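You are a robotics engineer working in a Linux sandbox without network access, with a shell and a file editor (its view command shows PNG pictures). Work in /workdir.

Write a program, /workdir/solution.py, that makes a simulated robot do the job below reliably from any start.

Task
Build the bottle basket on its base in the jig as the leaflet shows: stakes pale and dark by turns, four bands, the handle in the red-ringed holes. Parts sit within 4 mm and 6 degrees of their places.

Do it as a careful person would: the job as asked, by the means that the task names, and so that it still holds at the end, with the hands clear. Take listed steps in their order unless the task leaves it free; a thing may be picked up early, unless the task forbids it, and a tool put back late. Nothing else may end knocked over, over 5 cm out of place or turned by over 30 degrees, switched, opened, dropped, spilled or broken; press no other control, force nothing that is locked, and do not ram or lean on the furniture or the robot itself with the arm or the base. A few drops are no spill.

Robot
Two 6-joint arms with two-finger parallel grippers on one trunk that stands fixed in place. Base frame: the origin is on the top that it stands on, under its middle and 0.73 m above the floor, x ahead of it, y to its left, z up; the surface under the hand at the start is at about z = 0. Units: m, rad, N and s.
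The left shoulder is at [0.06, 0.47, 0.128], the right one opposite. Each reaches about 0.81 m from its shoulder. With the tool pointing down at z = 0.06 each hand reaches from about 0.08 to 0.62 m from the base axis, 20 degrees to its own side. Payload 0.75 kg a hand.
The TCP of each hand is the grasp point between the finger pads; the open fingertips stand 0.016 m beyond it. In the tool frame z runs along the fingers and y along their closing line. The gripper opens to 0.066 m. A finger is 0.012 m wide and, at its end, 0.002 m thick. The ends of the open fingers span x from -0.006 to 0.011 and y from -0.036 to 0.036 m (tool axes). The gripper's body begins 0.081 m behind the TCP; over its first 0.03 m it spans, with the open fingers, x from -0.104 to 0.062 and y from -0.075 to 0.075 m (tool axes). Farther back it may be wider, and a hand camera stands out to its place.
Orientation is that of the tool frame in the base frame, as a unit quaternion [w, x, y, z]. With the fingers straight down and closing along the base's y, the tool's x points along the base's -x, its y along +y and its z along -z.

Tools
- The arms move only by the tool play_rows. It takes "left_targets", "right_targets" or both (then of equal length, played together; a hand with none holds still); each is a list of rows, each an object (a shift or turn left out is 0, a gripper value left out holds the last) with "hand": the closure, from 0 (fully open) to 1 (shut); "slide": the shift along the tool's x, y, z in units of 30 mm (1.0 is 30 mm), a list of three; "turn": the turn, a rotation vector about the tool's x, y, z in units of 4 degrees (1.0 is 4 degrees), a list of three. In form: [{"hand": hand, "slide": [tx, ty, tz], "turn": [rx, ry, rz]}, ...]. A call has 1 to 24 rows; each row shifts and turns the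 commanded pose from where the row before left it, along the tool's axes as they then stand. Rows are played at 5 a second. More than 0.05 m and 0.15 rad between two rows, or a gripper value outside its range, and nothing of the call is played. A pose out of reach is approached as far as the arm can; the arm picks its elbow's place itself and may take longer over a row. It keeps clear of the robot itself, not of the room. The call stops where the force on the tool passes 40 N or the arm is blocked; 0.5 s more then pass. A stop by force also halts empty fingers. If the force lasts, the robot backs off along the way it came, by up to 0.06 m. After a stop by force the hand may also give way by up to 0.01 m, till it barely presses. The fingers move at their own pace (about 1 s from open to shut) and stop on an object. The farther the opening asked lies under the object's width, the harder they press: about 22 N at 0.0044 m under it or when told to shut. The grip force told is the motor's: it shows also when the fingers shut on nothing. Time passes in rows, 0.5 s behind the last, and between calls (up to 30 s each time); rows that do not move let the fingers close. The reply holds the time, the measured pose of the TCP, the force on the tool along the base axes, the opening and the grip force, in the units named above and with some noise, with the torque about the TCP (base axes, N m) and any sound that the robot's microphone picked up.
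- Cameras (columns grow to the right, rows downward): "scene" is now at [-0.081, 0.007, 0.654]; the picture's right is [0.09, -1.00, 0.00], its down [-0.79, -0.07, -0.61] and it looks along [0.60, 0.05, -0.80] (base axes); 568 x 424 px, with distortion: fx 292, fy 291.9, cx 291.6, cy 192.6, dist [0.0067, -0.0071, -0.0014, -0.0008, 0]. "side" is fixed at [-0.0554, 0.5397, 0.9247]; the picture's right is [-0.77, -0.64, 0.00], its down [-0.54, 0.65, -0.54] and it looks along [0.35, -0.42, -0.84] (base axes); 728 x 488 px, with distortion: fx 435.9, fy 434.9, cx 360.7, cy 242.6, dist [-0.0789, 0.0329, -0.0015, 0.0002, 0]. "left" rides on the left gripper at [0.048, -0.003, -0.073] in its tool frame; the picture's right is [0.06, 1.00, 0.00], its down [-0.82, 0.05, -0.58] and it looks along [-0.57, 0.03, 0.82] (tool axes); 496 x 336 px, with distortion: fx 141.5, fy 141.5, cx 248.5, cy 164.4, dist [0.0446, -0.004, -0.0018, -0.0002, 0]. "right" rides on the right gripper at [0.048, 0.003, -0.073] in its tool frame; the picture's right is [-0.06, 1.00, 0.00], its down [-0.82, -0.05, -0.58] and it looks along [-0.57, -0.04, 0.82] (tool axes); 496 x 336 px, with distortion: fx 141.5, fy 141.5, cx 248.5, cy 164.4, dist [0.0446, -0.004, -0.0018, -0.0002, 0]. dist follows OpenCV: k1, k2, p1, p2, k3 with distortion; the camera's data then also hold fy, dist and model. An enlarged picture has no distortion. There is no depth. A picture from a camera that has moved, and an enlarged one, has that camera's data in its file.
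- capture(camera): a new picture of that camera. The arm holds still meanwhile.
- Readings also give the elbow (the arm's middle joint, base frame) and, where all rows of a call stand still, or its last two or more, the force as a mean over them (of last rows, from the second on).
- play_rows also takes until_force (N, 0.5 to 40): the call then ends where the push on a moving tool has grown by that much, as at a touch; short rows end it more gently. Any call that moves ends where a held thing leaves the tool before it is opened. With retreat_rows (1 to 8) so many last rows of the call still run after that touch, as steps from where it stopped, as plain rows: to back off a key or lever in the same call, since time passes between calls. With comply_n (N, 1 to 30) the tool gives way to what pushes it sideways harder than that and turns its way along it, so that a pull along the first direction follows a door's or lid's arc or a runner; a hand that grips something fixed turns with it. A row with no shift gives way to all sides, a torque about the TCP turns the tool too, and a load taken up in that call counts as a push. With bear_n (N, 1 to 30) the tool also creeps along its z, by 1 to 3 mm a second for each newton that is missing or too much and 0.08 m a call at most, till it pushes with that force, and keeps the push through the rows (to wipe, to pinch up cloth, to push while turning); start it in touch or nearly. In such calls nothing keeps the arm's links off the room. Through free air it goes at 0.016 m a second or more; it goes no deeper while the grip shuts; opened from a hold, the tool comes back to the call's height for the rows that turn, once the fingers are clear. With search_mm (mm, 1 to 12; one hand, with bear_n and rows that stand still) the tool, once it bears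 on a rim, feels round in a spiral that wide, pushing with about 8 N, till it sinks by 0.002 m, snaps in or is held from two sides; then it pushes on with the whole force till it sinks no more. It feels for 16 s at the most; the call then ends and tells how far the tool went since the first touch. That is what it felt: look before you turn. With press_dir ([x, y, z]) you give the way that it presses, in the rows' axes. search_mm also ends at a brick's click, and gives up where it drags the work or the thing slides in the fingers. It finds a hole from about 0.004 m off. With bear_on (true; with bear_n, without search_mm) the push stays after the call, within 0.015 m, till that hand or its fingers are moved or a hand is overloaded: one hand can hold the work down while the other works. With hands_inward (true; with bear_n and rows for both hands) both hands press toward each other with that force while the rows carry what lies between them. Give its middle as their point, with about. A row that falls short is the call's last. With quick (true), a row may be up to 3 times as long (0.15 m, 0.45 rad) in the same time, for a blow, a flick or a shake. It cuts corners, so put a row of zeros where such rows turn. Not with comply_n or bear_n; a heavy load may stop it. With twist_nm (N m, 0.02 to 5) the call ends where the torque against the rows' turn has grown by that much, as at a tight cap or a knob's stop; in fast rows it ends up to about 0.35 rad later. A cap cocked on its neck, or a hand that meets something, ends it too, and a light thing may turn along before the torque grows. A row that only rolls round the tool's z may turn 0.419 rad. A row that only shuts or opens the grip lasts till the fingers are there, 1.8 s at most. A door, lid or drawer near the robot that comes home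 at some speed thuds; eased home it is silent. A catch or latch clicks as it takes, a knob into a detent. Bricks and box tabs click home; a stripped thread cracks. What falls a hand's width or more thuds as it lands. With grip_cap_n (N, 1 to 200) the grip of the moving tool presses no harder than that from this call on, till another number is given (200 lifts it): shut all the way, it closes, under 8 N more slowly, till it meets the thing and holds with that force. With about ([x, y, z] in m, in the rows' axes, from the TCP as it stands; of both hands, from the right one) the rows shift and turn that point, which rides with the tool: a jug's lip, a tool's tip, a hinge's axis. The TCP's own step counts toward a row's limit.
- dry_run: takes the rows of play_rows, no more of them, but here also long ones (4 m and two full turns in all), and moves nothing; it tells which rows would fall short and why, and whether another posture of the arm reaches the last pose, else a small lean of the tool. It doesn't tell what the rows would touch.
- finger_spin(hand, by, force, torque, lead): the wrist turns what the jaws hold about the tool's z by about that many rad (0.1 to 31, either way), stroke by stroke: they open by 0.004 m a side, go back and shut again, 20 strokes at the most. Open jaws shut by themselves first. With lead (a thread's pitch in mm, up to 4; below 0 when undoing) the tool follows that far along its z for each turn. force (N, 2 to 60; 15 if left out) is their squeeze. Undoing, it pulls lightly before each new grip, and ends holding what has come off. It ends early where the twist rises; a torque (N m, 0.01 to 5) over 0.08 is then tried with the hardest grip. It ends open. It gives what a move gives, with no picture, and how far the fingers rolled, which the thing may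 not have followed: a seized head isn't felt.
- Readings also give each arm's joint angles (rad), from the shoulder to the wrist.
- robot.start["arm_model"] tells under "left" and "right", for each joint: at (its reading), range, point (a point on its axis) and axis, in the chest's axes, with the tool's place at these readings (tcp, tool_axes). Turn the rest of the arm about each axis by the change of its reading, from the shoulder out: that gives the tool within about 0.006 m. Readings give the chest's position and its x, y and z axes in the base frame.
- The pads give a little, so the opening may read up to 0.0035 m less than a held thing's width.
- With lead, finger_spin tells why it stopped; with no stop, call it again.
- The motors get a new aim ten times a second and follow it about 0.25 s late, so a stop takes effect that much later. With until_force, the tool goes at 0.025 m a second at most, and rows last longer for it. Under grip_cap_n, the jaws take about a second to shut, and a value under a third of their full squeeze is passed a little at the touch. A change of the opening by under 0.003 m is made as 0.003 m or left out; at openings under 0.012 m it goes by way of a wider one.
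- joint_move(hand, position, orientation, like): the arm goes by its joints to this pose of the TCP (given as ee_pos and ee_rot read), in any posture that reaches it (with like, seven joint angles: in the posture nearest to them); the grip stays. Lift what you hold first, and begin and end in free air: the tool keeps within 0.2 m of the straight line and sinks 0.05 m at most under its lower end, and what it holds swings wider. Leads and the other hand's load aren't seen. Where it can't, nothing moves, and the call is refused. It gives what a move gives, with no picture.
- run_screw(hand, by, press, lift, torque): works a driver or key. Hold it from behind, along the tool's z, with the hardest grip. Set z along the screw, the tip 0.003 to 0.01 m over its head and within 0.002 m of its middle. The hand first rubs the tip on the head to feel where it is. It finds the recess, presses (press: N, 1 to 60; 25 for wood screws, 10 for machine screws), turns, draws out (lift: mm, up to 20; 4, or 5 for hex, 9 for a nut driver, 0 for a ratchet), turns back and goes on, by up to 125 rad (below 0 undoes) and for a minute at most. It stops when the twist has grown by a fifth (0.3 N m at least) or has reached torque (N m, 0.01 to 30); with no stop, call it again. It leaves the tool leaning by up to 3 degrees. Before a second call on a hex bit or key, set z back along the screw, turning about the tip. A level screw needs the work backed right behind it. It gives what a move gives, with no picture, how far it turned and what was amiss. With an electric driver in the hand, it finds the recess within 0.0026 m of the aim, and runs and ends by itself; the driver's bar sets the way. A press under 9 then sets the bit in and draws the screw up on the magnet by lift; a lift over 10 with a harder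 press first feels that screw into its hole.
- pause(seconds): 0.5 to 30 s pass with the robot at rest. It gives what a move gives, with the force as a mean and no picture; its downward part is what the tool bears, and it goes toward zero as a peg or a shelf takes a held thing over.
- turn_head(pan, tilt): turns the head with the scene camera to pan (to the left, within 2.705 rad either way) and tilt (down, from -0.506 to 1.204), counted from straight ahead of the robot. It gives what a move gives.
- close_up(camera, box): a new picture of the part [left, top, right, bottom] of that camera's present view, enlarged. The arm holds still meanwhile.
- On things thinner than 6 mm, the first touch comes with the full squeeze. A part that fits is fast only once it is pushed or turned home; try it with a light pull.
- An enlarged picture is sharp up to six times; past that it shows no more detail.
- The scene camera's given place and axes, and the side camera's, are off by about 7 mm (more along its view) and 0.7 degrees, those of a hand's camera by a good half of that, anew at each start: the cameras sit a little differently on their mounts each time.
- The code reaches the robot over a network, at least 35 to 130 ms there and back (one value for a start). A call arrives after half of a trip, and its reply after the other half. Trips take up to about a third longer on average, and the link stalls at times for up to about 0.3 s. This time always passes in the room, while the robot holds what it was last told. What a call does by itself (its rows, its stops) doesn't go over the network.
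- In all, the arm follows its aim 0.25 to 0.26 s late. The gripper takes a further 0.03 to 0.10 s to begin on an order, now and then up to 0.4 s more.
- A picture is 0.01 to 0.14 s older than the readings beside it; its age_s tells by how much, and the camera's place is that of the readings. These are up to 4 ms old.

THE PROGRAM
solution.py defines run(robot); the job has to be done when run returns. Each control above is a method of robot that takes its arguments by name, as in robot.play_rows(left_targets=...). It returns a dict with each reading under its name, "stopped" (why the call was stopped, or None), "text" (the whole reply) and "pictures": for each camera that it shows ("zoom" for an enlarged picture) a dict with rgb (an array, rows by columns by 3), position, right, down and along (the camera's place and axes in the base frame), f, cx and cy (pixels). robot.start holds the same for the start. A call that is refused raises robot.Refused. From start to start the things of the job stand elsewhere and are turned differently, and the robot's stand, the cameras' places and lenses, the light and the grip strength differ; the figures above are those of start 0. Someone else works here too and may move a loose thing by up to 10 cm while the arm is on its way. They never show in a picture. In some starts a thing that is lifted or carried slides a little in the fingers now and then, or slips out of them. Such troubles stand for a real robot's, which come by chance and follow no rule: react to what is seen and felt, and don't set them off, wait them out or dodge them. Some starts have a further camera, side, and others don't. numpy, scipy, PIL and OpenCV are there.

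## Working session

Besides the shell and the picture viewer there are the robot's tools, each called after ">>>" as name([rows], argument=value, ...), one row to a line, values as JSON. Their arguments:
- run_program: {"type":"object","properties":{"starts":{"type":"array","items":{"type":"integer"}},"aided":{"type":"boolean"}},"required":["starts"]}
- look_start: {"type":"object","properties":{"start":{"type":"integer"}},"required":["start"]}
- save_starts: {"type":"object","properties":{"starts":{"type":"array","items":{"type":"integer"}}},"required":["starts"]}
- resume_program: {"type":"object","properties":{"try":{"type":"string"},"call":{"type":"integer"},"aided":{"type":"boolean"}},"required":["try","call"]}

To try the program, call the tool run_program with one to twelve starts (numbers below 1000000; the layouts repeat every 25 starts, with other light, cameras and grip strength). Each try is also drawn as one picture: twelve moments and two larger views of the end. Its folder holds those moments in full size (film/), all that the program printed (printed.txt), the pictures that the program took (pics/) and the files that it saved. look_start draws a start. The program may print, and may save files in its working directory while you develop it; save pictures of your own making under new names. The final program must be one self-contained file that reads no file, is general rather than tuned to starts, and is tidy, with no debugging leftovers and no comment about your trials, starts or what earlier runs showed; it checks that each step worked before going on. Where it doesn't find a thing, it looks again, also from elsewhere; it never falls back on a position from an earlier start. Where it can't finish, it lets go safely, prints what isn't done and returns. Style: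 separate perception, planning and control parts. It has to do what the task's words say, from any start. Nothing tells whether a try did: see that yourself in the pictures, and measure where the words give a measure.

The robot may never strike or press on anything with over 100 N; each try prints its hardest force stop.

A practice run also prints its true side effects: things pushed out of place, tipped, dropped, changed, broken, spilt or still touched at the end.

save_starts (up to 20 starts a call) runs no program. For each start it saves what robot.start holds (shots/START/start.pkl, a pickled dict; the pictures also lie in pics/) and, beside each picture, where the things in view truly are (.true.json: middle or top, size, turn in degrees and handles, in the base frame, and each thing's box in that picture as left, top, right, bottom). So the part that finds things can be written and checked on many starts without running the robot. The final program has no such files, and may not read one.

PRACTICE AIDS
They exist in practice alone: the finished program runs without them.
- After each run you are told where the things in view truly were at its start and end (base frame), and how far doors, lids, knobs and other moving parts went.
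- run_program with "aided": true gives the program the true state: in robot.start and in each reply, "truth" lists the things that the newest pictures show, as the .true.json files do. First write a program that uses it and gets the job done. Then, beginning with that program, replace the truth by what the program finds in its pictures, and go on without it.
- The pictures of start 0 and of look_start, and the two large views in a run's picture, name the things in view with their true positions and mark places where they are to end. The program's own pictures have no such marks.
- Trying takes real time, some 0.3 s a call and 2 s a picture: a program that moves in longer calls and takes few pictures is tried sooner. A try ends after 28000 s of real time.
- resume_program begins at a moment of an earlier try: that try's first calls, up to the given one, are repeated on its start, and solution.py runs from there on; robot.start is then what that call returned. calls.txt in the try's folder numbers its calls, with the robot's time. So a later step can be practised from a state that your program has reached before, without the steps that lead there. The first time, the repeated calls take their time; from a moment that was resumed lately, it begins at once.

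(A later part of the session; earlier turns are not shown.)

View /workdir/v/a.png

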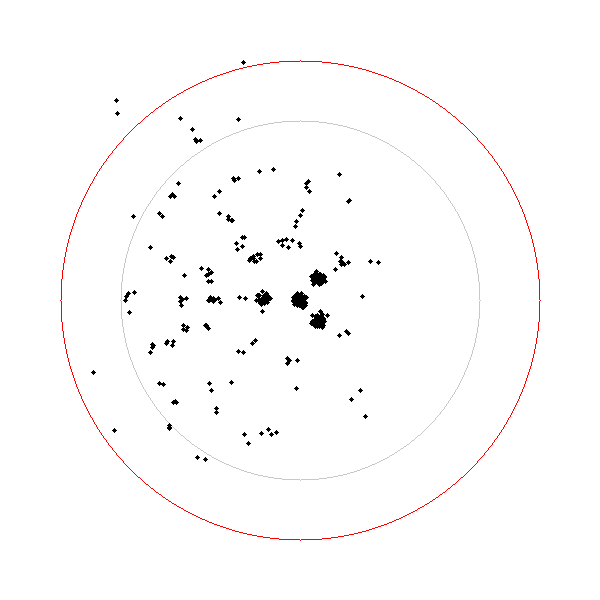

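```bash
cd /workdir && wc -l src/* && cat src/60_job*
```

```text
   263 src/10_geometry.py
    89 src/20_calibration.py
   125 src/30_perception_base.py
   336 src/32_perception_rods.py
    88 src/34_perception_bands.py
   359 src/40_planning.py
   298 src/50_control.py
   660 src/60_job.py
  2218 total


# ======================================================================================
# The job
# ======================================================================================

def search_offsets(step):
    """Level offsets to try after misses: none at first, then ever wider round about."""
    return [np.zeros(3)] * 3 + [step * np.sqrt(1 + k / 3) * heading(2.4 * k) for k in range(10)]


class Workshop:
    """The robot, what it knows of the table, and the moves that all steps share."""

    def __init__(self, robot):
        self.link = Link(robot)
        self.arms = [Arm(self.link, side) for side in ("left", "right")]
        self.head = Head(self.link)
        self.scene = Scene([arm.reach.shoulder for arm in self.arms])
        self.middle = np.array([0.35, 0.04, 0.04])      # where the head looks to see the work

    def arms_near(self, point):
        return sorted(self.arms, key=lambda arm: np.linalg.norm(arm.reach.shoulder - point))

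    def travel(self, arm, target):
        """Takes an arm to a pose, with the other one out of its way."""
        for other in self.arms:
            if other is not arm:
                self.park(other)
        arm.travel(target, self.scene.pillars())

    def lift_clear(self, arm):
        lowest = apply(arm.pose, arm.shape)[:, 2].min()
        if lowest < STAKE_TOP + 0.01:
            arm.rise(STAKE_TOP + 0.02 - lowest)

    def park(self, arm):
        target = parking_pose(arm.reach)
        if np.linalg.norm(arm.pose[:3, 3] - target[:3, 3]) > 0.05:
            self.lift_clear(arm)
            arm.travel(target, self.scene.pillars())

    def clear_view(self):
        for arm in self.arms:
            self.park(arm)

    def put_down(self, arm, frame):
        """Sets what a hand holds on the table or back into its holder."""
        load = arm.load
        tool = arm.placing(frame)
        edge = shifted(tool, load.depth * UP)
        feet = apply(load.held, load.outline[load.outline[:, 2] < load.outline[:, 2].min() + 0.001])
        self.lift_clear(arm)
        self.travel(arm, shifted(edge, 0.02 * UP))
        if load.depth:
            any(arm.pass_edge(shifted(edge, offset), feet) for offset in search_offsets(0.001))
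        arm.descend(tool, (0.008, 0.002), free=False)
        arm.grip(0.02)
        if load.returned is not None:
            load.returned()

    def free_hands(self):
        for arm in self.arms:
            if arm.load is not None:
                self.put_down(arm, arm.load.origin)
        self.clear_view()

    def give_up(self):
        """Lets go of what the hands hold without dropping it, and takes them away."""
        with suppress(Trouble):
            self.free_hands()
        for arm in self.arms:
            with suppress(Trouble):
                if arm.load is not None:
                    arm.feel_down()
                    arm.grip(0.02)
                self.park(arm)

    def persist(self, tries, step, *arguments):
        """Runs a step. After a trouble it frees the hands and runs it again, so many times at most."""
        for _ in range(tries - 1):
            try:
                return step(*arguments)
            except Trouble as trouble:
                print(f"Trying again, because {trouble}.")
                note("TROUBLE", ncall(), trouble)  # dev
                self.free_hands()
        return step(*arguments)

    def measure_load(self, arm, measure, spots, points):
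        """Measures the load at one tool pose after another, till two results agree at its points.

        What was known before counts as a first result.
        """
        results = [arm.load.held]
        for spot in spots:
            arm.move(spot)
            seen = measure(arm)
            if seen is not None:
                held = inverse(arm.pose) @ seen
                if any(np.abs(apply(held, points) - apply(old, points)).max() < 0.0016 for old in results):
                    arm.load.held = held
                    return
                results.append(held)
            note("AGAIN", end=" ")  # dev
        raise Trouble(f"the {arm.load.name} is not seen clearly in the fingers")

    def head_views(self):
        """The head's view of the table's middle, then views turned to either side."""
        for aside in (0.0, 0.3, -0.3):
            self.head.face(self.middle + (-0.2 * abs(aside), aside, 0))
            yield self.head.survey()

    def look_from_head(self, points, margin):
        """An enlarged picture from the direction in which the head camera was levelled."""
        self.head.face(self.middle)
        return self.head.look(points, margin)

    def look_at_basket(self):
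        self.clear_view()
        outline = self.scene.base.outline
        return self.look_from_head(np.vstack([outline, at_height(outline, STAKE_TOP)]), 0.012)

    def find_base(self):
        for view in self.head_views():
            for guess in base_candidates(view):
                found = find_base(self.head.look(Base(guess, 0.0).outline), guess)
                if found:
                    self.scene.base, placed = found
                    self.head.correction = inverse(placed.given) @ placed.frame
                    self.middle = self.head.target
                    return
        raise Trouble("the base was not found")

    def find_holder(self, shade):
        """The feet of the rods that stand in a rack or in the handle's block."""
        for view in self.head_views():
            feet, _ = find_uprights(view, shade, self.scene.base.centre, 0.42, 0.003)
            near = self.head.look(np.vstack([circle(feet.mean(0) + z * UP, 0.09) for z in (0, 0.15)]))
            feet, score = find_uprights(near, shade, feet.mean(0), 0.05, 0.001)
            note(shade, mm(feet.mean(0) - self.scene.base.centre), score)  # dev
            if score > 0.9:
                return feet
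        raise Trouble(f"the {shade} rods were not found")

    def survey(self):
        scene = self.scene
        self.clear_view()
        self.find_base()
        scene.table = table_corners(self.head.survey())
        for arm in self.arms:
            arm.reach.keep_within(scene.table)
        note(scene.base, scene.table)  # dev
        for shade in STAKE_HOLES:
            scene.racks[shade] = self.find_holder(shade)
            scene.racked[shade] = set(range(len(scene.racks[shade])))
        scene.block = self.find_holder("handle")
        scene.handle = standing_handle(*scene.block)

    def sight_holes(self, arm, view, search=False):
        """Refines the arm's model by the empty holes in its view. Returns the corrected view."""
        base = self.scene.base
        if search:
            ring, _ = match_hole_ring(view, base.centre, base.angle + np.radians(np.arange(-10, 11, 2.5)))
            marks, seen = locate_holes(view, base.holes, ring, 0.005)
            if len(marks) >= 6:
                view = arm.model.learn(arm.joints, view, marks, seen, keep=False)
        empty = base.holes[[k for k in range(HOLE_COUNT) if k not in self.scene.stakes]]
        marks, seen = locate_holes(view, empty, empty, 0.004)
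        if len(marks) == 0:
            return view
        note("(%d %.1f)" % (len(marks), 1e3 * np.linalg.norm((seen - marks).mean(0))), end=" ")  # dev
        arm.sightings += len(marks)
        return arm.model.learn(arm.joints, view, marks, seen)

    def calibrate(self, arm):
        base = self.scene.base
        basket = pillar(base.centre, BASE_RADIUS, STAKE_TOP)
        for view in SURVEY_VIEWS:
            target = viewing_pose(arm.reach, base.centre, view, [basket, *self.scene.pillars()])
            if target is not None:
                self.travel(arm, target)
                self.sight_holes(arm, arm.look(base.outline), search=arm.sightings < 36)
        note("\n", arm.side, mm(arm.model.values))  # dev
        if arm.sightings < 50:
            raise Trouble(f"the {arm.side} hand's camera did not find the holes")

    def nudge(self, point, direction):
        """Pushes whatever stands out beyond a point back to it, with the pad of one finger."""
        for arm in self.arms_near(point):
            tool = plan_nudge(arm.reach, point, direction, self.scene.stake_pillars())
            if tool is None:
                continue
            lift = STAKE_TOP + 0.025 - point[2]
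            arm.grip(FULL_OPENING)
            self.travel(arm, shifted(tool, lift * UP))
            arm.descend(tool, np.linspace(lift, 0, 7)[1:])
            pad = apply(arm.pose, (0, 0, FINGER_END - 0.003))
            note("nudge", arm.side, mm(pad - point - 0.021 * direction), end=" ")  # dev
            arm.grip(2 * (pad - point) @ direction)
            arm.grip(FULL_OPENING)
            arm.rise(lift, 0.012)
            return
        note("NONUDGE", end=" ")  # dev


class StakeWork:
    """Takes stakes from their racks and stands them in the base."""

    OUTLINE = shaft(0.0, STAKE_LENGTH)[::3]
    PIVOT = -0.022 * UP         # a stake that is pressed turns about the fingertips

    def __init__(self, shop):
        self.shop, self.scene = shop, shop.scene
        self.attempts = Counter()       # by shade and place in the rack

    def set_all(self, shade):
        shoulder = self.shop.arms_near(self.scene.racks[shade].mean(0))[0].reach.shoulder
        order = sorted(STAKE_HOLES[shade], key=lambda k: -np.linalg.norm(self.scene.base.holes[k] - shoulder))
        for _ in range(3):
            for index in order:
                if index not in self.scene.stakes:
                    self.shop.persist(3, self.set_one, shade, index)
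                    checkpoint()  # dev
            self.check()
            if self.scene.stakes >= set(order):
                return
        raise Trouble(f"not all {shade} stakes stand")

    def set_one(self, shade, index):
        note("\n%d" % ncall(), shade, index, end=" ")  # dev
        hole = self.scene.base.holes[index]
        arm, slot, hold, frame = self.choose(shade, hole)
        note(arm.side, int(round(np.degrees(np.arcsin(hold[0, 2])))), end=" ")  # dev
        self.take(arm, shade, slot, hold, frame)
        self.insert(arm, hole)
        self.scene.stakes.add(index)

    def choose(self, shade, hole):
        """An arm that can serve a hole, its nearest place in the rack, the hold, and the stake's frame."""
        scene, feet = self.scene, self.scene.racks[shade]
        if not scene.racked[shade]:
            self.recount(shade)
        for arm in self.shop.arms_near(feet.mean(0)):
            slot = min(scene.racked[shade],
                       key=lambda k: (self.attempts[shade, k], np.linalg.norm(feet[k] - arm.reach.shoulder)))
            plan = plan_stake(arm.reach, at_height(feet[slot], RACK_FLOOR + STAKE_LENGTH), hole, scene.pillars())
            if plan is not None:
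                return (arm, slot, *plan)
        raise Trouble("a stake or its hole is out of reach")

    def take(self, arm, shade, slot, hold, frame):
        """Draws a stake out of its rack."""
        scene = self.scene
        self.attempts[shade, slot] += 1
        arm.grip(0.020)
        for aside in (0.0, 0.012, -0.012):
            self.shop.travel(arm, shifted(frame @ hold, 0.036 * UP + aside * frame[:3, 1]))
            view = arm.look(apply(frame, [(0, 0.015, 0.02), (0, -0.015, 0.02), (0, 0, -0.09)]))
            seen = find_racked_stake(view, frame)
            note("racked", mm((inverse(frame) @ seen.frame)[:3, 3]), seen.scores, seen.misfit, end=" ")  # dev
            load = Load(f"{shade} stake", self.OUTLINE, 2 * STAKE_RADIUS, pose(seen.frame[:3, 3], frame[:3, :3]),
                        RACK_TOP - RACK_FLOOR, partial(scene.racked[shade].add, slot))
            if seen.shows() and arm.pinch(load, hold):
                break
        else:
            raise Trouble(f"a {shade} stake could not be gripped")
        scene.racked[shade].remove(slot)
        scene.racks[shade] += 0.5 * level(load.origin[:3, 3] - frame[:3, 3])    # each stake tells where it stands
        arm.move(shifted(arm.pose, 0.03 * UP), 0.008)
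        arm.move(carrying_pose(arm.reach, frame, load.held, STAKE_TOP + 0.014))

    def recount(self, shade):
        """Looks again which places of a rack hold a stake."""
        tops = at_height(self.scene.racks[shade], RACK_FLOOR + STAKE_LENGTH)
        self.shop.clear_view()
        view = self.shop.look_from_head(np.vstack([tops, level(tops)]), 0.02)
        self.scene.racked[shade].update(k for k, top in enumerate(tops) if find_racked_stake(view, pose(top)).shows())
        if not self.scene.racked[shade]:
            raise Trouble(f"no {shade} stake is left in the rack")

    def look_at_held(self, arm):
        return arm.look(apply(arm.carried, [(0, 0, 0.012), (-0.025, 0, -0.14), (0.02, 0, -0.126)]))

    def measure_held(self, arm):
        """The held stake's frame, as the hand's camera shows it over the base, or None."""
        view = self.shop.sight_holes(arm, self.look_at_held(arm))
        features = [End(TOP, UP, (0.008, 0.002)), Rod(shaft(0.07, 0.11), (0.004, 0.006)),
                    End(TIP, -UP, (0.016, 0.0006), hue_gain=4)]     # in shade, a pale tip is as dark as the base
        seen = measure_part(arm.carried, (0.001, 0.001, 0.004, 0.02, 0.05, 0.001), [(view, features, 1)], self.PIVOT)
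        note("held", mm(apply(inverse(arm.carried) @ seen.frame, [TOP, TIP]) - [TOP, TIP]), seen.scores, seen.misfit, end=" ")  # dev
        return seen.frame if seen.shows() else None

    def has_entered(self, arm):
        """Whether the tip is down in the hole, rather than the stake pushed up through the fingers."""
        seen = measure_part(arm.carried, (1e-4, 1e-4, 0.01, 1e-4, 1e-4, 1e-4),
                            [(self.look_at_held(arm), [End(TOP, UP, (0.009, 0.001))], 1)])
        note("slid", mm((inverse(arm.carried) @ seen.frame)[2, 3]), seen.scores, end=" ")  # dev
        return max(apply(frame, TIP)[2] for frame in (seen.frame, arm.carried)) < BASE_TOP - 0.004

    def insert(self, arm, hole):
        """Carries a stake into the ring, measures it there, and lets it down into its hole."""
        scene, load, gripped = self.scene, arm.load, arm.load.held
        stance = stance_at_hole(arm.reach, hole, inverse(load.held), scene.pillars()) \
            or stance_at_hole(arm.reach, hole, inverse(load.held), scene.pillars(), spare=False)
        if stance is None:
            raise Trouble("a hole is out of reach")
        axes = stance[1][:3, :3]
        middle = pose(scene.base.centre, axes)
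        self.shop.travel(arm, carrying_pose(arm.reach, middle, load.held, STAKE_TOP + 0.019))
        for offset in search_offsets(0.0009):
            spots = (carrying_pose(arm.reach, middle, load.held, z) for z in (0.05, 0.075, 0.045, 0.062, 0.055))
< truncated lines 323-398 >
...place[2, 3], 0.012)
        self.centre_top_band()
        self.scene.layers += 1

    def find(self, colour):
        """The middle of a band of this colour on the table. Notes where the others lie."""
        scene = self.scene
        self.shop.clear_view()
        for view in self.shop.head_views():
            scene.loose_bands = []
            for middle, score in band_candidates(view, scene.base.centre - (0.1, 0, 0)):
                if score < 0.6 or np.linalg.norm(middle - scene.base.centre) < JIG_RADIUS:
                    continue
                near = self.shop.head.look(circle(middle, 0.095))
                frame, score = fit_band([near], pose(middle), TOP, (0.004, 0.004, 0.0005, 0.003, 0.003, 0.001))
                if score > self.SEEN:
                    scene.loose_bands.append((band_colour(near, frame), level(frame[:3, 3])))
            note([(c, mm(m[:2])) for c, m in scene.loose_bands], end=" ")  # dev
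            for k in np.argsort([-middle[1] for _, middle in scene.loose_bands]):
                if scene.loose_bands[k][0] == colour:
                    return scene.loose_bands.pop(k)[1]
        raise Trouble(f"no {colour} band was found")

    def choose(self, middle, colour):
        """An arm and its plan. If neither reaches both band and basket, one moves the band for the other."""
        arms = self.shop.arms_near(middle)
        for arm in arms:
            plan = plan_band(arm.reach, self.scene, middle)
            if plan is not None and not (FORCE_RELAY and arm.side == "left"):  # dev
                note("lean", int(round(np.degrees(np.arcsin(plan.hold[0, 2])))), end=" ")  # dev
            else:  # dev
                continue  # dev
            if plan is not None:
                return arm, plan
        plans = plan_relay(*(arm.reach for arm in arms), self.scene, middle)
        if plans is None:
            raise Trouble("a band is out of reach")
        note("RELAY", mm(plans[0].place[:2, 3]), end=" ")  # dev
        self.take(arms[0], plans[0], colour)
        self.shop.put_down(arms[0], plans[0].place)
        return arms[1], plans[1]

    def take(self, arm, plan, colour):
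        """Lifts a band by its wall."""
        frame = plan.pick
        self.shop.travel(arm, shifted(frame @ plan.hold, 0.09 * UP))
        arm.grip(0.03)
        view = arm.look(apply(frame, circle(TOP, 0.09)))
        seen, score = fit_band([view], frame, TOP, (0.008, 0.008, 0.002, 0.01, 0.01, 0.001),
                               apply(arm.pose, arm.shape))
        note(arm.side, "lying", mm(seen[:3, 3] - frame[:3, 3]), score, end=" ")  # dev
        if score < self.SEEN:
            raise Trouble(f"the {colour} band is no longer where it lay")
        frame = shifted(frame, level(seen[:3, 3] - frame[:3, 3]))
        if not arm.pinch(Load(f"{colour} band", self.OUTLINE, BAND_WALL, frame), plan.hold):
            raise Trouble(f"the {colour} band was not gripped")
        arm.rise(0.03, 0.01)
        arm.rise(STAKE_TOP, 0.03)

    def measure_held(self, plan, arm):
        """The held band's frame, as the head's camera shows it and the hand's refines it, or None."""
        rim = apply(arm.carried, circle(BAND_HEIGHT / 2 * UP, 0.085))
        near, far = arm.look(rim), self.shop.look_from_head(rim, 0.01)
        gripper = apply(arm.pose, gripper_surface(BAND_WALL))
        rough, score = fit_band([far], arm.carried, plan.pinch, (0.002, 0.001, 0.002, 0.05, 0.04, 0.06), gripper)
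        seen, fine = fit_band([near], rough, plan.pinch, (0.0015, 0.001, 0.0015, 0.01, 0.01, 0.015), gripper)
        note("held", mm(rough[:3, 3] - arm.carried[:3, 3]), np.degrees(turn_vector(inverse(arm.carried) @ rough)), score, mm(seen[:3, 3] - rough[:3, 3]), np.degrees(turn_vector(inverse(rough) @ seen)), fine, end=" ")  # dev
        if score < self.SEEN:
            return None
        return seen if fine > self.SEEN else rough

    def slip_over(self, arm, plan):
        """Brings the band's lower rim down past the tops of all stakes."""
        entry = pose(at_height(plan.place[:3, 3], STAKE_TOP), plan.place[:3, :3])
        self.shop.travel(arm, arm.placing(shifted(entry, 0.028 * UP)))
        offset = np.zeros(3)
        for _ in range(5):
            spots = (arm.placing(shifted(entry, by * UP)) for by in (0.028, 0.022, 0.034, 0.025, 0.031))
            self.shop.measure_load(arm, partial(self.measure_held, plan), spots, self.OUTLINE)
            target = arm.placing(shifted(entry, offset))
            arm.line_up(shifted(target, 0.007 * UP), arm.load.held[:3, 3], 0.001)
            arm.descend(target, (0.002, -0.003, -0.008, -0.014), free=False)
            seen = self.measure_held(plan, arm)
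            seen = arm.carried if seen is None else seen
            if apply(seen, band_wall(24, 0.0))[:, 2].max() < STAKE_TOP - 0.005:
                return
            note("CAUGHT\n    ", end="")  # dev
            offset = 0.5 * offset - 0.002 * unit(level(seen[:3, 2] - arm.carried[:3, 2]) + 1e-9)
            arm.load.held = inverse(arm.pose) @ seen
            arm.rise(0.04, 0.01)
        raise Trouble("a band does not pass the stakes")

    def centre_top_band(self):
        """Checks that the newest band lies on the stack and pushes it to the middle."""
        seat = at_height(self.scene.base.centre, BASE_TOP + self.scene.layers * BAND_HEIGHT)
        for left in reversed(range(4)):
            seen, score = fit_band([self.shop.look_at_basket()], pose(seat), TOP,
                                   (0.004, 0.004, 0.0003, 0.003, 0.003, 0.001))
            offset = level(seen[:3, 3] - seat)
            note("\n    seated", mm(offset), score, truth_near(self.shop.link, "band", seat), end=" ")  # dev
            if score < self.SEEN or np.linalg.norm(offset) > 0.011:
                raise Trouble("a band has not come down on the stack")
            if np.linalg.norm(offset) < 0.002 or self.scene.layers == 0 or not left:
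                return
            self.shop.nudge(seat + BAND_OUTSIDE * unit(offset) + (BAND_HEIGHT - 0.005) * UP, -unit(offset))


class HandleWork:
    """Stands the handle in the red-ringed holes."""

    OUTLINE = np.vstack([shaft(0, LEG_LENGTH)[::3], shaft(0, LEG_LENGTH, HANDLE_SPAN)[::3], arch(0, 180, 15)])
    FAR_ARCH = [RedRod(arch(110, 175), (0.008, 0.008)), RedRod(arch(60, 110), (0.005, 0.005))]

    def __init__(self, shop):
        self.shop, self.scene = shop, shop.scene

    def set(self):
        note("\n%d" % ncall(), "handle", end=" ")  # dev
        arm, standing, hold, seat = self.choose()
        self.take(arm, standing, hold)
        self.insert(arm, seat)
        arm.grip(0.02)
        arm.move(arm.pose @ pose((0, 0, -0.045)), 0.01)
        self.scene.handle = seat

    def choose(self):
        """An arm, the handle's frame in its block, the hold on it, and its frame in the basket."""
        for arm in self.shop.arms_near(self.scene.block.mean(0)):
            near, far = sorted(self.scene.block, key=lambda foot: np.linalg.norm(foot - arm.reach.shoulder))
            for standing in (standing_handle(near, far), standing_handle(far, near)):
                plan = plan_handle(arm.reach, self.scene, standing)
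                if plan is not None:
                    return (arm, standing, *plan)
        raise Trouble("the handle is out of reach")

    def take(self, arm, frame, hold):
        """Draws the handle out of its block."""
        arm.grip(FULL_OPENING)
        self.shop.travel(arm, shifted(frame @ hold @ pose((0, 0, -0.07)), 0.03 * UP))
        view = arm.look(apply(frame, 1.15 * self.OUTLINE))
        features = [Rod(shaft(0, 0.09), (0.015, 0.015)), Rod(shaft(0, 0.09, HANDLE_SPAN), (0.012, 0.012)),
                    Rod(arch(10, 70), (0.008, 0.008)), Rod(arch(70, 130), (0.005, 0.005))]
        seen = measure_part(frame, (0.008, 0.008, 0.001, 0.02, 0.005, 0.06), [(view, features, 1)])
        note("standing", mm(seen.frame[:3, 3] - frame[:3, 3]), seen.scores, seen.misfit, end=" ")  # dev
        if not seen.shows(slice(3)):
            raise Trouble("the handle is not seen in its block")
        frame = pose(seen.frame[:3, 3], turn(bearing(seen.frame[:3, 0]) * UP))
        arm.grip(0.03)
        load = Load("handle", self.OUTLINE, 2 * STAKE_RADIUS, frame, BLOCK_TOP - RACK_FLOOR,
                    partial(setattr, self.scene, "handle", frame))
        if not arm.pinch(load, hold):
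            raise Trouble("the handle was not gripped")
        self.scene.handle = None
        arm.rise(0.04, 0.008)
        arm.rise(0.1)
        self.measure_at(arm, arm.carried)

    def measure_at(self, arm, frame):
        spots = [arm.placing(shifted(frame, by * UP)) for by in (0, 0.012, 0.004, 0.016, 0.008)]
        self.shop.measure_load(arm, self.measure_held, spots, HANDLE_TIPS)

    def look_at_held(self, arm):
        return self.shop.look_from_head(apply(arm.carried, self.OUTLINE), 0.03)

    def measure_held(self, arm):
        """The held handle's frame, as the head's and the hand's camera show it, or None."""
        far = self.look_at_held(arm)
        near = arm.look(apply(arm.carried, [(-0.02, 0, 0), (0.136, 0, -0.06), *circle(HANDLE_TIPS[0], 0.025),
                                            *circle(HANDLE_TIPS[1], 0.02)]))
        by_hand = [Rod(shaft(0.022, 0.123), (0.003, 0.005)), Rod(shaft(0.08, 0.123, HANDLE_SPAN), (0.007, 0.007)),
                   End(HANDLE_TIPS[1], -UP, (0.008, 0.0006))]
        by_head = [*self.FAR_ARCH, RedRod(shaft(0, 0.1, HANDLE_SPAN), (0.006, 0.006))]
        doubt = 3 + 40 * np.linalg.norm(level(arm.carried[:3, 3] - self.scene.base.centre))   # of the head's view
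        looks = [(near, by_hand, 1), (far, by_head, doubt), (near, [End(HANDLE_TIPS[0], -UP, (0.005, 0.0006))], 1)]
        guess = search_held_handle([far, near], arm.carried, arm.pose[:3, 1])
        seen = measure_part(guess, (0.0015, 0.0015, 0.002, 0.03, 0.04, 0.03), looks)
        note("held", mm(apply(inverse(arm.carried) @ seen.frame, [TOP, *HANDLE_TIPS]) - [TOP, *HANDLE_TIPS]), seen.scores, seen.misfit, end=" ")  # dev
        return seen.frame if seen.shows(slice(4)) else None

    def insert(self, arm, seat):
        """Lets the legs down inside the bands and into their holes."""
        ledges = BASE_TOP + BAND_HEIGHT * np.arange(len(BAND_ORDER), -1, -1)
        above = shifted(seat, (STAKE_LENGTH + 0.012) * UP)
        self.shop.travel(arm, arm.placing(above))
        for offset in search_offsets(0.001):
            self.measure_at(arm, above)
            if all(self.pass_ledge(arm, shifted(seat, offset), z) for z in ledges):
                arm.descend(arm.placing(seat), (0.004, 0.001))
                return
            note("MISS\n    ", end="")  # dev
            arm.move(arm.placing(above), 0.008)
        raise Trouble("the handle does not go into its holes")

    def pass_ledge(self, arm, seat, z):
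        """Takes the tips down past a band's upper rim or the base's top. Tells whether both got by."""
        note("\n    ledge", end=" ")  # dev
        target = arm.placing(shifted(seat, (z - HOLE_FLOOR) * UP))
        tips = apply(arm.load.held, HANDLE_TIPS)
        if not any(arm.pass_edge(target, tips, 0.0011 if z == BASE_TOP else 0.0015) for _ in range(2)):
            return False
        seen = measure_part(arm.carried, (0.001, 0.001, 0.004, 0.003, 0.04, 0.003),
                            [(self.look_at_held(arm), self.FAR_ARCH, 5)])
        note("seen", mm(apply(seen.frame, HANDLE_TIPS)[:, 2] - z), seen.scores, end=" ")  # dev
        return seen.shows() and apply(seen.frame, HANDLE_TIPS)[:, 2].max() < z - 0.003

    def straighten(self):
        """Checks that the handle stands in its holes, and sets it upright if it leans."""
        seat = self.scene.handle
        features = [RedRod(arch(65, 115), (0.012, 0.012)), RedRod(arch(15, 65), (0.005, 0.003)),
                    RedRod(arch(115, 165), (0.003, 0.005))]
        balance = 0.0               # how far aside the fingers must stand for it to fall to neither side
        for tolerance in np.linspace(0.0038, 0.007, 14):
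            self.shop.clear_view()
            view = self.shop.look_from_head(apply(seat, self.OUTLINE), 0.025)
            seen = measure_part(seat, (0.001, 0.008, 0.001, 0.05, 0.003, 0.003), [(view, features, 3)])
            note("\ncheck", mm(apply(inverse(seat) @ seen.frame, [TOP, CROWN]) - [TOP, CROWN]), seen.scores, seen.misfit)  # dev
            if not seen.shows():
                raise Trouble("the handle is not seen in the basket")
            lean = apply(inverse(seat) @ seen.frame, CROWN) - CROWN
            if np.linalg.norm(lean) < tolerance:
                note("top band", mm(fit_band([self.shop.look_at_basket()], pose(at_height(self.scene.base.centre, BASE_TOP + 3 * BAND_HEIGHT)), TOP, (0.004, 0.004, 0.0003, 0.003, 0.003, 0.001))[0][:2, 3] - self.scene.base.centre[:2]))  # dev
                return
            back = -0.0008 * np.sign(lean[1])
            balance = np.clip(balance + back, -0.004, 0.004)
            self.centre_crown(shifted(seat, (balance + back) * seat[:3, 1]))
        raise Trouble("the handle keeps leaning")

    def centre_crown(self, seat):
        """Closes the fingers loosely on either side of the handle's top."""
        for arm in self.shop.arms_near(apply(seat, CROWN)):
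            tool = plan_crown_hold(arm.reach, seat)
            if tool is not None:
                note("crown", arm.side)  # dev
                arm.grip(0.045)
                self.shop.travel(arm, shifted(tool, 0.04 * UP))
                arm.line_up(tool, TOP, 0.0006)
                arm.grip(0.0095)
                self.shop.link.call("pause", seconds=1.5)
                arm.grip(0.03)
                arm.rise(0.04)
                return


class Job:
    """The leaflet's steps, in their order."""

    def __init__(self, robot):
        self.shop = shop = Workshop(robot)
        stakes = StakeWork(shop)
        bands, handle = BandWork(shop, stakes), HandleWork(shop)
        self.steps = [("finding the parts", shop.survey)]
        self.steps += [(f"checking the {arm.side} arm", partial(shop.calibrate, arm)) for arm in shop.arms]
        self.steps += [(f"{shade} stakes", partial(stakes.set_all, shade)) for shade in STAKE_HOLES]
        self.steps += [(f"{colour} band", partial(shop.persist, 3, bands.set_next)) for colour in BAND_ORDER]
        self.steps += [("handle", partial(shop.persist, 3, handle.set)),
                       ("checking the handle", partial(shop.persist, 2, handle.straighten))]

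    def build(self):
        while self.steps:
            self.steps[0][1]()
            self.steps.pop(0)
            checkpoint()  # dev


def run(robot):
    job = Job(robot)
    restore(job)  # dev
    try:
        job.build()
        print("The basket is built.")
    except Trouble as trouble:
        job.shop.give_up()
        print(f"Stopped because {trouble}. Not done: {', '.join(name for name, _ in job.steps)}.")
```

```bash
cd /workdir && sed -n 318,402p src/60_job.py; cat src/32_perception_rods.py
```

```text
                arm.move(shifted(arm.pose, 0.03 * UP), 0.01)
                return
            if apply(inverse(gripped) @ load.held, TIP)[0] < -0.002:        # a push from within turns it back
                arm.descend(shifted(target, -0.007 * axes[:, 0]), (-0.0045,), free=False)
            note("back", mm((apply(arm.carried, TIP) - at_height(hole, BASE_TOP)) @ axes), "MISS\n    ", end="")  # dev
            arm.move(shifted(arm.pose, 0.025 * UP), 0.01)
        raise Trouble("a stake does not go into its hole")

    def find_tops(self, view):
        """The tops of the stakes that show in the head's view of the base, by hole."""
        base = self.scene.base
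        wood = np.median(view.colours(circle(base.centre + (0.015, 0, 0), 0.02)[None])[0], axis=0)
        tops = {}
        for shade, indices in STAKE_HOLES.items():
            for index in self.scene.stakes.intersection(indices):
                top, score = find_stake_top(view, base.holes[index], shade, wood)
                if score > CLEAR:
                    tops[index] = top
                else:  # dev
                    note("UNSEEN", index, score)  # dev
        note("\ntops", *["%d%s" % (k, mm((t - base.holes[k])[:2])) for k, t in tops.items() if np.linalg.norm((t - base.holes[k])[:2]) > 0.002])  # dev
        return tops

    def check(self):
        """Marks those holes as empty that are seen to be so. The hands look too, if a top is missing."""
        scene, view = self.scene, self.shop.look_at_basket()

        def empty(view, indices):
            return {k for k in indices if locate_hole(view, scene.base.holes[k], 0.003) is not None}

        scene.stakes -= empty(view, scene.stakes)
        doubtful = scene.stakes - set(self.find_tops(view))
        for arm, wanted in itertools.product(self.shop.arms, SURVEY_VIEWS[1:3]):
            target = viewing_pose(arm.reach, scene.base.centre, wanted, scene.pillars())
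            if doubtful & scene.stakes and target is not None:
                self.shop.travel(arm, target)
                scene.stakes -= empty(arm.look(scene.base.outline), doubtful)

    def gather(self):
        """Tips those stakes inward whose tops would stand in a band's way."""
        centre = self.scene.base.centre
        for _ in range(3):
            outward = [level(top - centre) for top in self.find_tops(self.shop.look_at_basket()).values()]
            outward = [unit(v) for v in outward if np.linalg.norm(v) > HOLE_CIRCLE + 0.0018]
            if not outward:
                return
            for direction in outward:
                point = centre + (HOLE_CIRCLE + STAKE_RADIUS - 0.0015) * direction
                self.shop.nudge(at_height(point, STAKE_TOP - 0.012), -direction)


class BandWork:
    """Lays the bands round the stakes."""

    OUTLINE = np.vstack([band_wall(24, 0.0), band_wall(24, BAND_HEIGHT)])
    SEEN = 0.4                  # the least score of a band that is believed

    def __init__(self, shop, stakes):
        self.shop, self.scene, self.stakes = shop, shop.scene, stakes

    def set_next(self):
        colour = BAND_ORDER[self.scene.layers]
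        note("\n%d" % ncall(), colour, end=" ")  # dev
        self.stakes.gather()
        arm, plan = self.choose(self.find(colour), colour)
        self.take(arm, plan, colour)
        self.slip_over(arm, plan)
        arm.move(arm.placing(plan.place), 0.006)
        note("let go", mm(arm.carried[:3, 3] - self.scene.base.centre), end=" ")  # dev
        arm.grip(0.009)
        arm.rise(STAKE_TOP + 0.01 - plan.place[2, 3], 0.012)
        self.centre_top_band()
        self.scene.layers += 1

    def find(self, colour):
        """The middle of a band of this colour on the table. Notes where the others lie."""
        scene = self.scene
        self.shop.clear_view()
        for view in self.shop.head_views():
            scene.loose_bands = []
            for middle, score in band_candidates(view, scene.base.centre - (0.1, 0, 0)):
                if score < 0.6 or np.linalg.norm(middle - scene.base.centre) < JIG_RADIUS:
                    continue
                near = self.shop.head.look(circle(middle, 0.095))
                frame, score = fit_band([near], pose(middle), TOP, (0.004, 0.004, 0.0005, 0.003, 0.003, 0.001))


# ======================================================================================
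# Perception: rods (stakes and the handle's legs)
# ======================================================================================

CLEAR = 0.3                     # the least score of an edge that is believed


@dataclass
class Sighting:
    """A point of a part, given in the part's frame, was seen to lie on a plane."""
    point: np.ndarray
    through: np.ndarray
    normal: np.ndarray
    noise: float


def fit_part(guess, spread, pivot, sightings):
    """The pose near the guess that best explains the sightings, and the misfit in sigmas.

    The spread tells how far the part may be shifted and turned about the pivot, in its own frame.
    """
    def frame(x):
        return guess @ pose(pivot) @ small_pose(x) @ pose(-pivot)

    def errors(x):
        moved = frame(x)
        return np.r_[x / spread, [(apply(moved, s.point) - s.through) @ s.normal / s.noise for s in sightings]]

    fit = least_squares(errors, np.zeros(6), x_scale=0.001)
    return frame(fit.x), float(np.linalg.norm(fit.fun))


def tones(colours, hue_gain=1.0):
    """Log colours, with differences between greenish and reddish hues weighed by the gain."""
    logs, hue = np.log(colours + 12), unit([-1, 2, -1]).astype(np.float32)
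    return logs + (hue_gain - 1) * (logs @ hue)[..., None] * hue


def slopes(image, axis, step):
    """The change per millimetre along one axis of an image whose pixels lie a step apart."""
    return ndimage.gaussian_filter1d(image, 0.00025 / step, axis=axis, order=1) * 0.001 / step


def edge_score(slope):
    """From 0 for no edge towards 1 for a strong one."""
    strength = np.linalg.norm(slope, axis=-1)
    return strength / (strength + 0.2)


def ticks_within(reach, step):
    return np.arange(-round(reach / step), round(reach / step) + 1) * step


def sight_rod(view, frame, line, slack, least_red, step=0.0001):
    """Traces a rod along points of its axis, whose two ends may each be off by their slack.

    Returns the sightings of these ends and how clearly both flanks showed, from 0 to 1.
    """
    points = apply(frame, line)
    across = unit(np.cross(np.gradient(points, axis=0), points - view.eye))
    shown = view.shows(points, margin=3)
    if shown.mean() < 0.35:
        return [], 0.0
    shares = np.linspace(0, 1, len(line))[shown]
    offsets = ticks_within(max(slack) + STAKE_RADIUS + 0.001, step)
    strip = points[shown, None] + offsets[:, None] * across[shown, None]
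    colours = view.colours(strip)
    edges = edge_score(slopes(tones(colours), 1, step))
    width = round(STAKE_RADIUS / step)
    one, other = np.roll(edges, width, axis=1), np.roll(edges, -width, axis=1)
    unlike = np.clip((least_red - redness(colours)) / 0.1, 0, 1)
    flanks = (one + other + 2 * np.minimum(one, other)) / 4 - 0.5 * edges - 0.5 * unlike
    first, last = np.meshgrid(*[ticks_within(s, step) for s in slack], indexing="ij")
    columns = np.round((first[..., None] + shares * (last - first)[..., None] - offsets[0]) / step)
    score = flanks[np.arange(len(shares)), columns.astype(int)].mean(-1)
    best = np.unravel_index(score.argmax(), score.shape)
    seen = points + np.linspace(first[best], last[best], len(line))[:, None] * across
    normals = unit(np.cross(np.gradient(seen, axis=0), seen - view.eye))
    return [Sighting(line[k], view.eye, normals[k], 0.0002) for k in (0, -1)], float(score[best])


def end_outline(sine):
    """Points and normals round a rod's tapered end, whose axis meets the view at this sine."""
    cosine = np.sqrt(max(1 - sine * sine, 0.01))
    angles = np.linspace(-np.pi / 2, np.pi / 2, 61)
    normals = np.stack([np.cos(angles), np.sin(angles)], axis=1)
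    ellipse = unit(normals * (cosine, 1)) * (cosine, 1)
    rings = np.array([(STAKE_RADIUS - TAPER_WIDTH) * ellipse, STAKE_RADIUS * ellipse - (TAPER_LENGTH * sine, 0)])
    points = rings[(rings * normals).sum(-1).argmax(0), np.arange(len(angles))]
    points = np.vstack([points[0] - (0.002, 0), points, points[-1] - (0.002, 0)])
    lengths = np.r_[0, np.cumsum(np.linalg.norm(np.diff(points, axis=0), axis=1) + 1e-9)]
    stations = np.linspace(0, lengths[-1], 33)
    points = np.stack([np.interp(stations, lengths, column) for column in points.T], axis=1)
    return points, unit(np.gradient(points, axis=0))[:, ::-1] * (1, -1)


def sight_end(view, frame, end, outward, slack, hue_gain, step=0.0001):
    """Finds a rod's end, which may be off by its slack along and across the rod.

    Returns its sightings and how clearly it showed.
    """
    centre, axis = apply(frame, end), frame[:3, :3] @ outward
    ray = unit(centre - view.eye)
    across = unit(np.cross(axis, ray))
    along = np.cross(ray, across)
    lengths, widths = ticks_within(slack[0] + 0.012, step), ticks_within(slack[1] + STAKE_RADIUS + 0.001, step)
    colours = view.colours(centre + lengths[:, None, None] * along + widths[:, None] * across)
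    tint, shade = redness(colours), tones(colours, hue_gain)
    lengthwise, crosswise = slopes(shade, 0, step), slopes(shade, 1, step)
    shifts = np.array(list(itertools.product(*[ticks_within(s, step) for s in slack])))

    def cells(points):
        found = np.round((shifts[:, None] + points - (lengths[0], widths[0])) / step).astype(int)
        return found[..., 0], found[..., 1]

    def edges_at(points, normals):
        where = cells(points)
        return edge_score(lengthwise[where] * normals[:, :1] + crosswise[where] * normals[:, 1:])

    inside = np.stack([np.arange(-0.011, -0.004, 0.0003), np.zeros(24)], axis=1)
    taper = np.array(list(itertools.product(np.linspace(-0.003, 0, 5), (-0.001, 0, 0.001))))
    before, beyond = (shade[cells(taper + (by, 0))].mean(1) for by in (-0.001, 0.006))
    contrast = np.linalg.norm(before - beyond, axis=1)
    score = edges_at(*end_outline(axis @ along)).mean(1) - 2 * np.maximum(0.24 - contrast, 0) \
        - 0.5 * edges_at(inside, np.tile([1.0, 0.0], (len(inside), 1))).max(1) \
        - np.clip(np.abs(tint[cells(taper)] - tint[cells(inside[:8])].mean(1, keepdims=True)) - 0.08, 0, 0.3).mean(1) \
        - 0.04 * (shifts[:, 0] / slack[0]) ** 2
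    places = centre + shifts @ np.array([along, across])
    score[~view.shows(places + 0.002 * along)] = 0.0
    seen = unit(places[score.argmax()] - view.eye)
    return [Sighting(end, view.eye, unit(np.cross(seen, way)), 0.0003) for way in (along, across)], float(score.max())


@dataclass
class Rod:
    """A stretch of a part's rod that a picture may show."""
    line: np.ndarray
    slack: tuple
    LEAST_RED = -0.05           # what is greener is the table

    def sight(self, view, frame):
        return sight_rod(view, frame, self.line, self.slack, self.LEAST_RED)


class RedRod(Rod):
    """A stretch of the handle in good light."""
    LEAST_RED = 0.3


@dataclass
class End:
    """An end of a part's rod that a picture may show."""
    point: np.ndarray
    outward: np.ndarray
    slack: tuple
    hue_gain: float = 1.0

    def sight(self, view, frame):
        return sight_end(view, frame, self.point, self.outward, self.slack, self.hue_gain)


@dataclass
class Measurement:
    frame: np.ndarray
    scores: np.ndarray          # how clearly each feature showed
    misfit: float               # in sigmas

    def shows(self, features=slice(None)):
        return bool((self.scores[features] > CLEAR).all() and self.misfit < 7)


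def measure_part(guess, spread, looks, pivot=np.zeros(3)):
    """Fits a part to its features, one after the other. Each look is (view, features, noise gain)."""
    frame, misfit, sightings, scores = guess, 0.0, [], []
    for view, features, gain in looks:
        for feature in features:
            seen, score = feature.sight(view, frame)
            scores.append(score)
            if score > CLEAR:
                sightings += [Sighting(s.point, s.through, s.normal, gain * s.noise) for s in seen]
                frame, misfit = fit_part(guess, np.asarray(spread), pivot, sightings)
    return Measurement(frame, np.array(scores), misfit)


# A stake's frame lies in its top. The handle's lies in the top of one leg, with x towards the other.
TOP = np.zeros(3)
TIP = -STAKE_LENGTH * UP
CROWN = np.array([HOLE_CIRCLE, 0, HOLE_CIRCLE])
HANDLE_TIPS = np.array([(0, 0, -LEG_LENGTH), (HANDLE_SPAN, 0, -LEG_LENGTH)])


def shaft(upper, lower, x=0.0):
    """Points of a stake's or leg's axis between two depths below its top."""
    return np.linspace((x, 0, -upper), (x, 0, -lower), 40)


def arch(first, last, count=30):
    """Points of the handle's arch between two angles, in degrees."""
    angles = np.radians(np.linspace(first, last, count))
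    return HOLE_CIRCLE * np.stack([1 - np.cos(angles), np.zeros(count), np.sin(angles)], axis=1)


def standing_handle(foot, other_foot):
    """The frame of the handle in its block."""
    return pose(at_height(foot, RACK_FLOOR + LEG_LENGTH), turn(bearing(other_foot - foot) * UP))


SHADES = {
    "dark": lambda colours: -np.log(colours.sum(-1) + 30),
    "pale": lambda colours: 3 * np.log(colours[..., 0] + 30) - 2 * np.log(colours[..., 2] + 30),
    "handle": redness,
}
UPRIGHT_HEIGHTS = {             # from and to which height a rod shows, and where it must not
    "dark": (0.032, 0.128, (0.006, 0.016, 0.139, 0.148)),
    "pale": (0.050, 0.128, (0.139, 0.148)),
    "handle": (0.040, 0.130, (0.015, 0.026)),
}
UPRIGHT_PATTERNS = {
    "dark": np.array([(x, y, 0) for x in (-0.5, 0.5) for y in (-1, 0, 1)]) * (*RACK_PITCH, 0),
    "pale": np.array([(x, y, 0) for x in (-0.5, 0.5) for y in (-1.5, -0.5, 0.5, 1.5)]) * (*RACK_PITCH, 0),
    "handle": np.array([(0, -HOLE_CIRCLE, 0), (0, HOLE_CIRCLE, 0)]),
}


def ridge_score(view, points, along, shade):
    """From 0 to 1, how much these points look like the middle of a rod that runs along these ways."""
    aside = 1.8 * STAKE_RADIUS * unit(np.cross(along, points - view.eye))
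    middle, left, right = (SHADES[shade](view.colours(points + k * aside)) for k in (0, -1, 1))
    return np.clip((middle - np.maximum(left, right)) / 0.25, 0, 1) * view.shows(points)


def search_held_handle(views, guess, closing):
    """The handle's frame, roughly. It may have slid in the fingers and turned about their closing line."""
    line = np.vstack([arch(60, 180, 16), shaft(0.005, 0.13, HANDLE_SPAN)[::2]])
    tries = np.array(list(itertools.product(ticks_within(0.4, 0.015), ticks_within(0.3, 0.025),
                                            ticks_within(0.015, 0.003))))
    tilts = Rotation.from_rotvec(np.outer(tries[:, 0], closing @ guess[:3, :3]))
    turns = (tilts * Rotation.from_rotvec(np.outer(tries[:, 1], UP))).as_matrix()
    points = apply(guess, (line + tries[:, 2, None, None] * UP) @ turns.transpose(0, 2, 1))
    score = sum(ridge_score(view, points, np.gradient(points, axis=1), "handle").mean(1) for view in views)
    best = (score - 0.1 * np.linalg.norm(tries / np.abs(tries).max(0), axis=1)).argmax()
    return guess @ pose(rotation=turns[best]) @ pose(tries[best, 2] * UP)


def upright_score(view, grid, shade, heights):
    """For each place of a level grid, how much it looks as if a rod of this shade stood there."""
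    return sum(ridge_score(view, at_height(grid, z), UP, shade) for z in heights) / len(heights)


def top_score(view, tops):
    """For each of these neighbouring points, how clearly the outline of a stake's top shows there."""
    ray = unit(tops.mean((0, 1)) - view.eye)
    across = unit(np.cross(UP, ray))
    along = np.cross(ray, across)
    points, normals = (rows[4:-4:2] @ np.array([along, across]) for rows in end_outline(UP @ along))
    inner, outer = (np.log([view.colours(tops + p) + 12 for p in points + by * normals]) for by in (-0.0008, 0.0008))
    return edge_score((outer - inner) / 1.6).mean(0)


def upright_map(view, grid, shade):
    """For each place of a level grid, how much it looks like the foot of a rod in a wooden holder."""
    step = grid[1, 0, 0] - grid[0, 0, 0]
    low, high, beyond = UPRIGHT_HEIGHTS[shade]
    score = upright_score(view, grid, shade, np.linspace(low, high, 9)) \
        - 0.4 * upright_score(view, grid, shade, beyond)
    on_wood = redness(view.colours(at_height(grid, RACK_TOP))) > np.median(redness(view.colours(grid))) + 0.2
    score += 0.3 * mean_around(on_wood, 0, 0.012 / step)
    if shade in STAKE_HOLES and step < 0.002:
        score += 3 * top_score(view, at_height(grid, RACK_FLOOR + STAKE_LENGTH))
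    return ndimage.uniform_filter(ndimage.maximum_filter(score, size=2 if step > 0.002 else 3), size=3)


def find_uprights(view, shade, centre, reach, step):
    """The feet of the stakes in a full rack, or of the handle in its block, and a score."""
    pattern, centre = UPRIGHT_PATTERNS[shade], level(centre)
    grid = level_grid(centre, reach + np.linalg.norm(pattern, axis=1).max(), step)
    score, within = upright_map(view, grid, shade), np.abs(grid - centre).max(-1) <= reach
    best = (-np.inf, None)
    for angle in np.radians(np.arange(-90, 90, 3)):
        offsets = pattern @ turn(angle * UP).T
        total = within * sum(ndimage.shift(score, -np.round(offset[:2] / step), order=0) for offset in offsets)
        peak = np.unravel_index(total.argmax(), total.shape)
        if total[peak] > best[0]:
            best = (total[peak], grid[peak] + offsets)
    return best[1], best[0] / len(pattern)


def find_racked_stake(view, frame):
    """Measures the upright stake that stands nearest to this frame.

    Little is allowed sideways, where the gap between two stakes may look like one.
    """
    def merit(found):
        offset = apply(inverse(frame) @ found.frame, TOP)
        return found.shows() + found.scores.min() - np.linalg.norm(offset * (8, 45, 8))

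    looks = [(view, [Rod(shaft(0.006, 0.08), (0.006, 0.005)), End(TOP, UP, (0.006, 0.001))], 1)]
    guesses = itertools.product(ticks_within(0.012, 0.006), ticks_within(0.007, 0.007), [0.0])
    spread = (0.004, 0.004, 0.001, 0.015, 0.015, 0.001)
    return max((measure_part(frame @ pose(guess), spread, looks) for guess in guesses), key=merit)


def find_stake_top(view, hole, shade, wood, step=0.00015):
    """Where the top of a stake is that stands loosely in this hole, and how clearly it showed."""
    centre = at_height(hole, STAKE_TOP)
    ray = unit(centre - view.eye)
    across = unit(np.cross(UP, ray))
    along = np.cross(ray, across)
    lengths, widths = ticks_within(0.028, step), ticks_within(0.014, step)
    colours = view.colours(centre + lengths[:, None, None] * along + widths[:, None] * across)
    lengthwise, crosswise = (slopes(tones(colours), axis, step) for axis in (0, 1))
    brightness = np.log((colours[..., 1] + 10) / (wood[1] + 10)) * (1 if shade == "pale" else -1)
    likeness = np.clip(brightness / 0.2, -1, 1) - 2 * greenness(colours)
    leans = level_grid((0, 0, 0), 0.009, 0.0003).reshape(-1, 3)
    leans = leans[np.linalg.norm(leans, axis=1) < 0.009]

    def cells(points):
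        shares = 1 + points[:, 0] / (UP @ along) / STAKE_LENGTH
        rows = points[:, 0] + np.outer(leans @ along, shares) - lengths[0]
        columns = points[:, 1] + np.outer(leans @ across, shares) - widths[0]
        return np.round(rows / step).astype(int), np.round(columns / step).astype(int)

    def edges_at(points, normals):
        where = cells(points)
        return edge_score(lengthwise[where] * normals[:, :1] + crosswise[where] * normals[:, 1:]).mean(1)

    shaft = np.linspace(-0.010, -0.004, 8)
    flanks = np.array([(a, side * STAKE_RADIUS) for a in shaft for side in (-1, 1)])
    inside = np.array([(a, side * 0.002) for a in (*shaft, -0.003, -0.002) for side in (-1, 0, 1)])
    score = 0.6 * edges_at(*end_outline(UP @ along)) \
        + 0.4 * edges_at(flanks, np.tile([0.0, 1.0], (len(flanks), 1))) \
        - 0.3 * edges_at(inside[:-6], np.tile([1.0, 0.0], (len(inside) - 6, 1))) \
        + 0.3 * (likeness[cells(inside)].mean(1) - 1)
    return centre + leans[score.argmax()], float(score.max())
```

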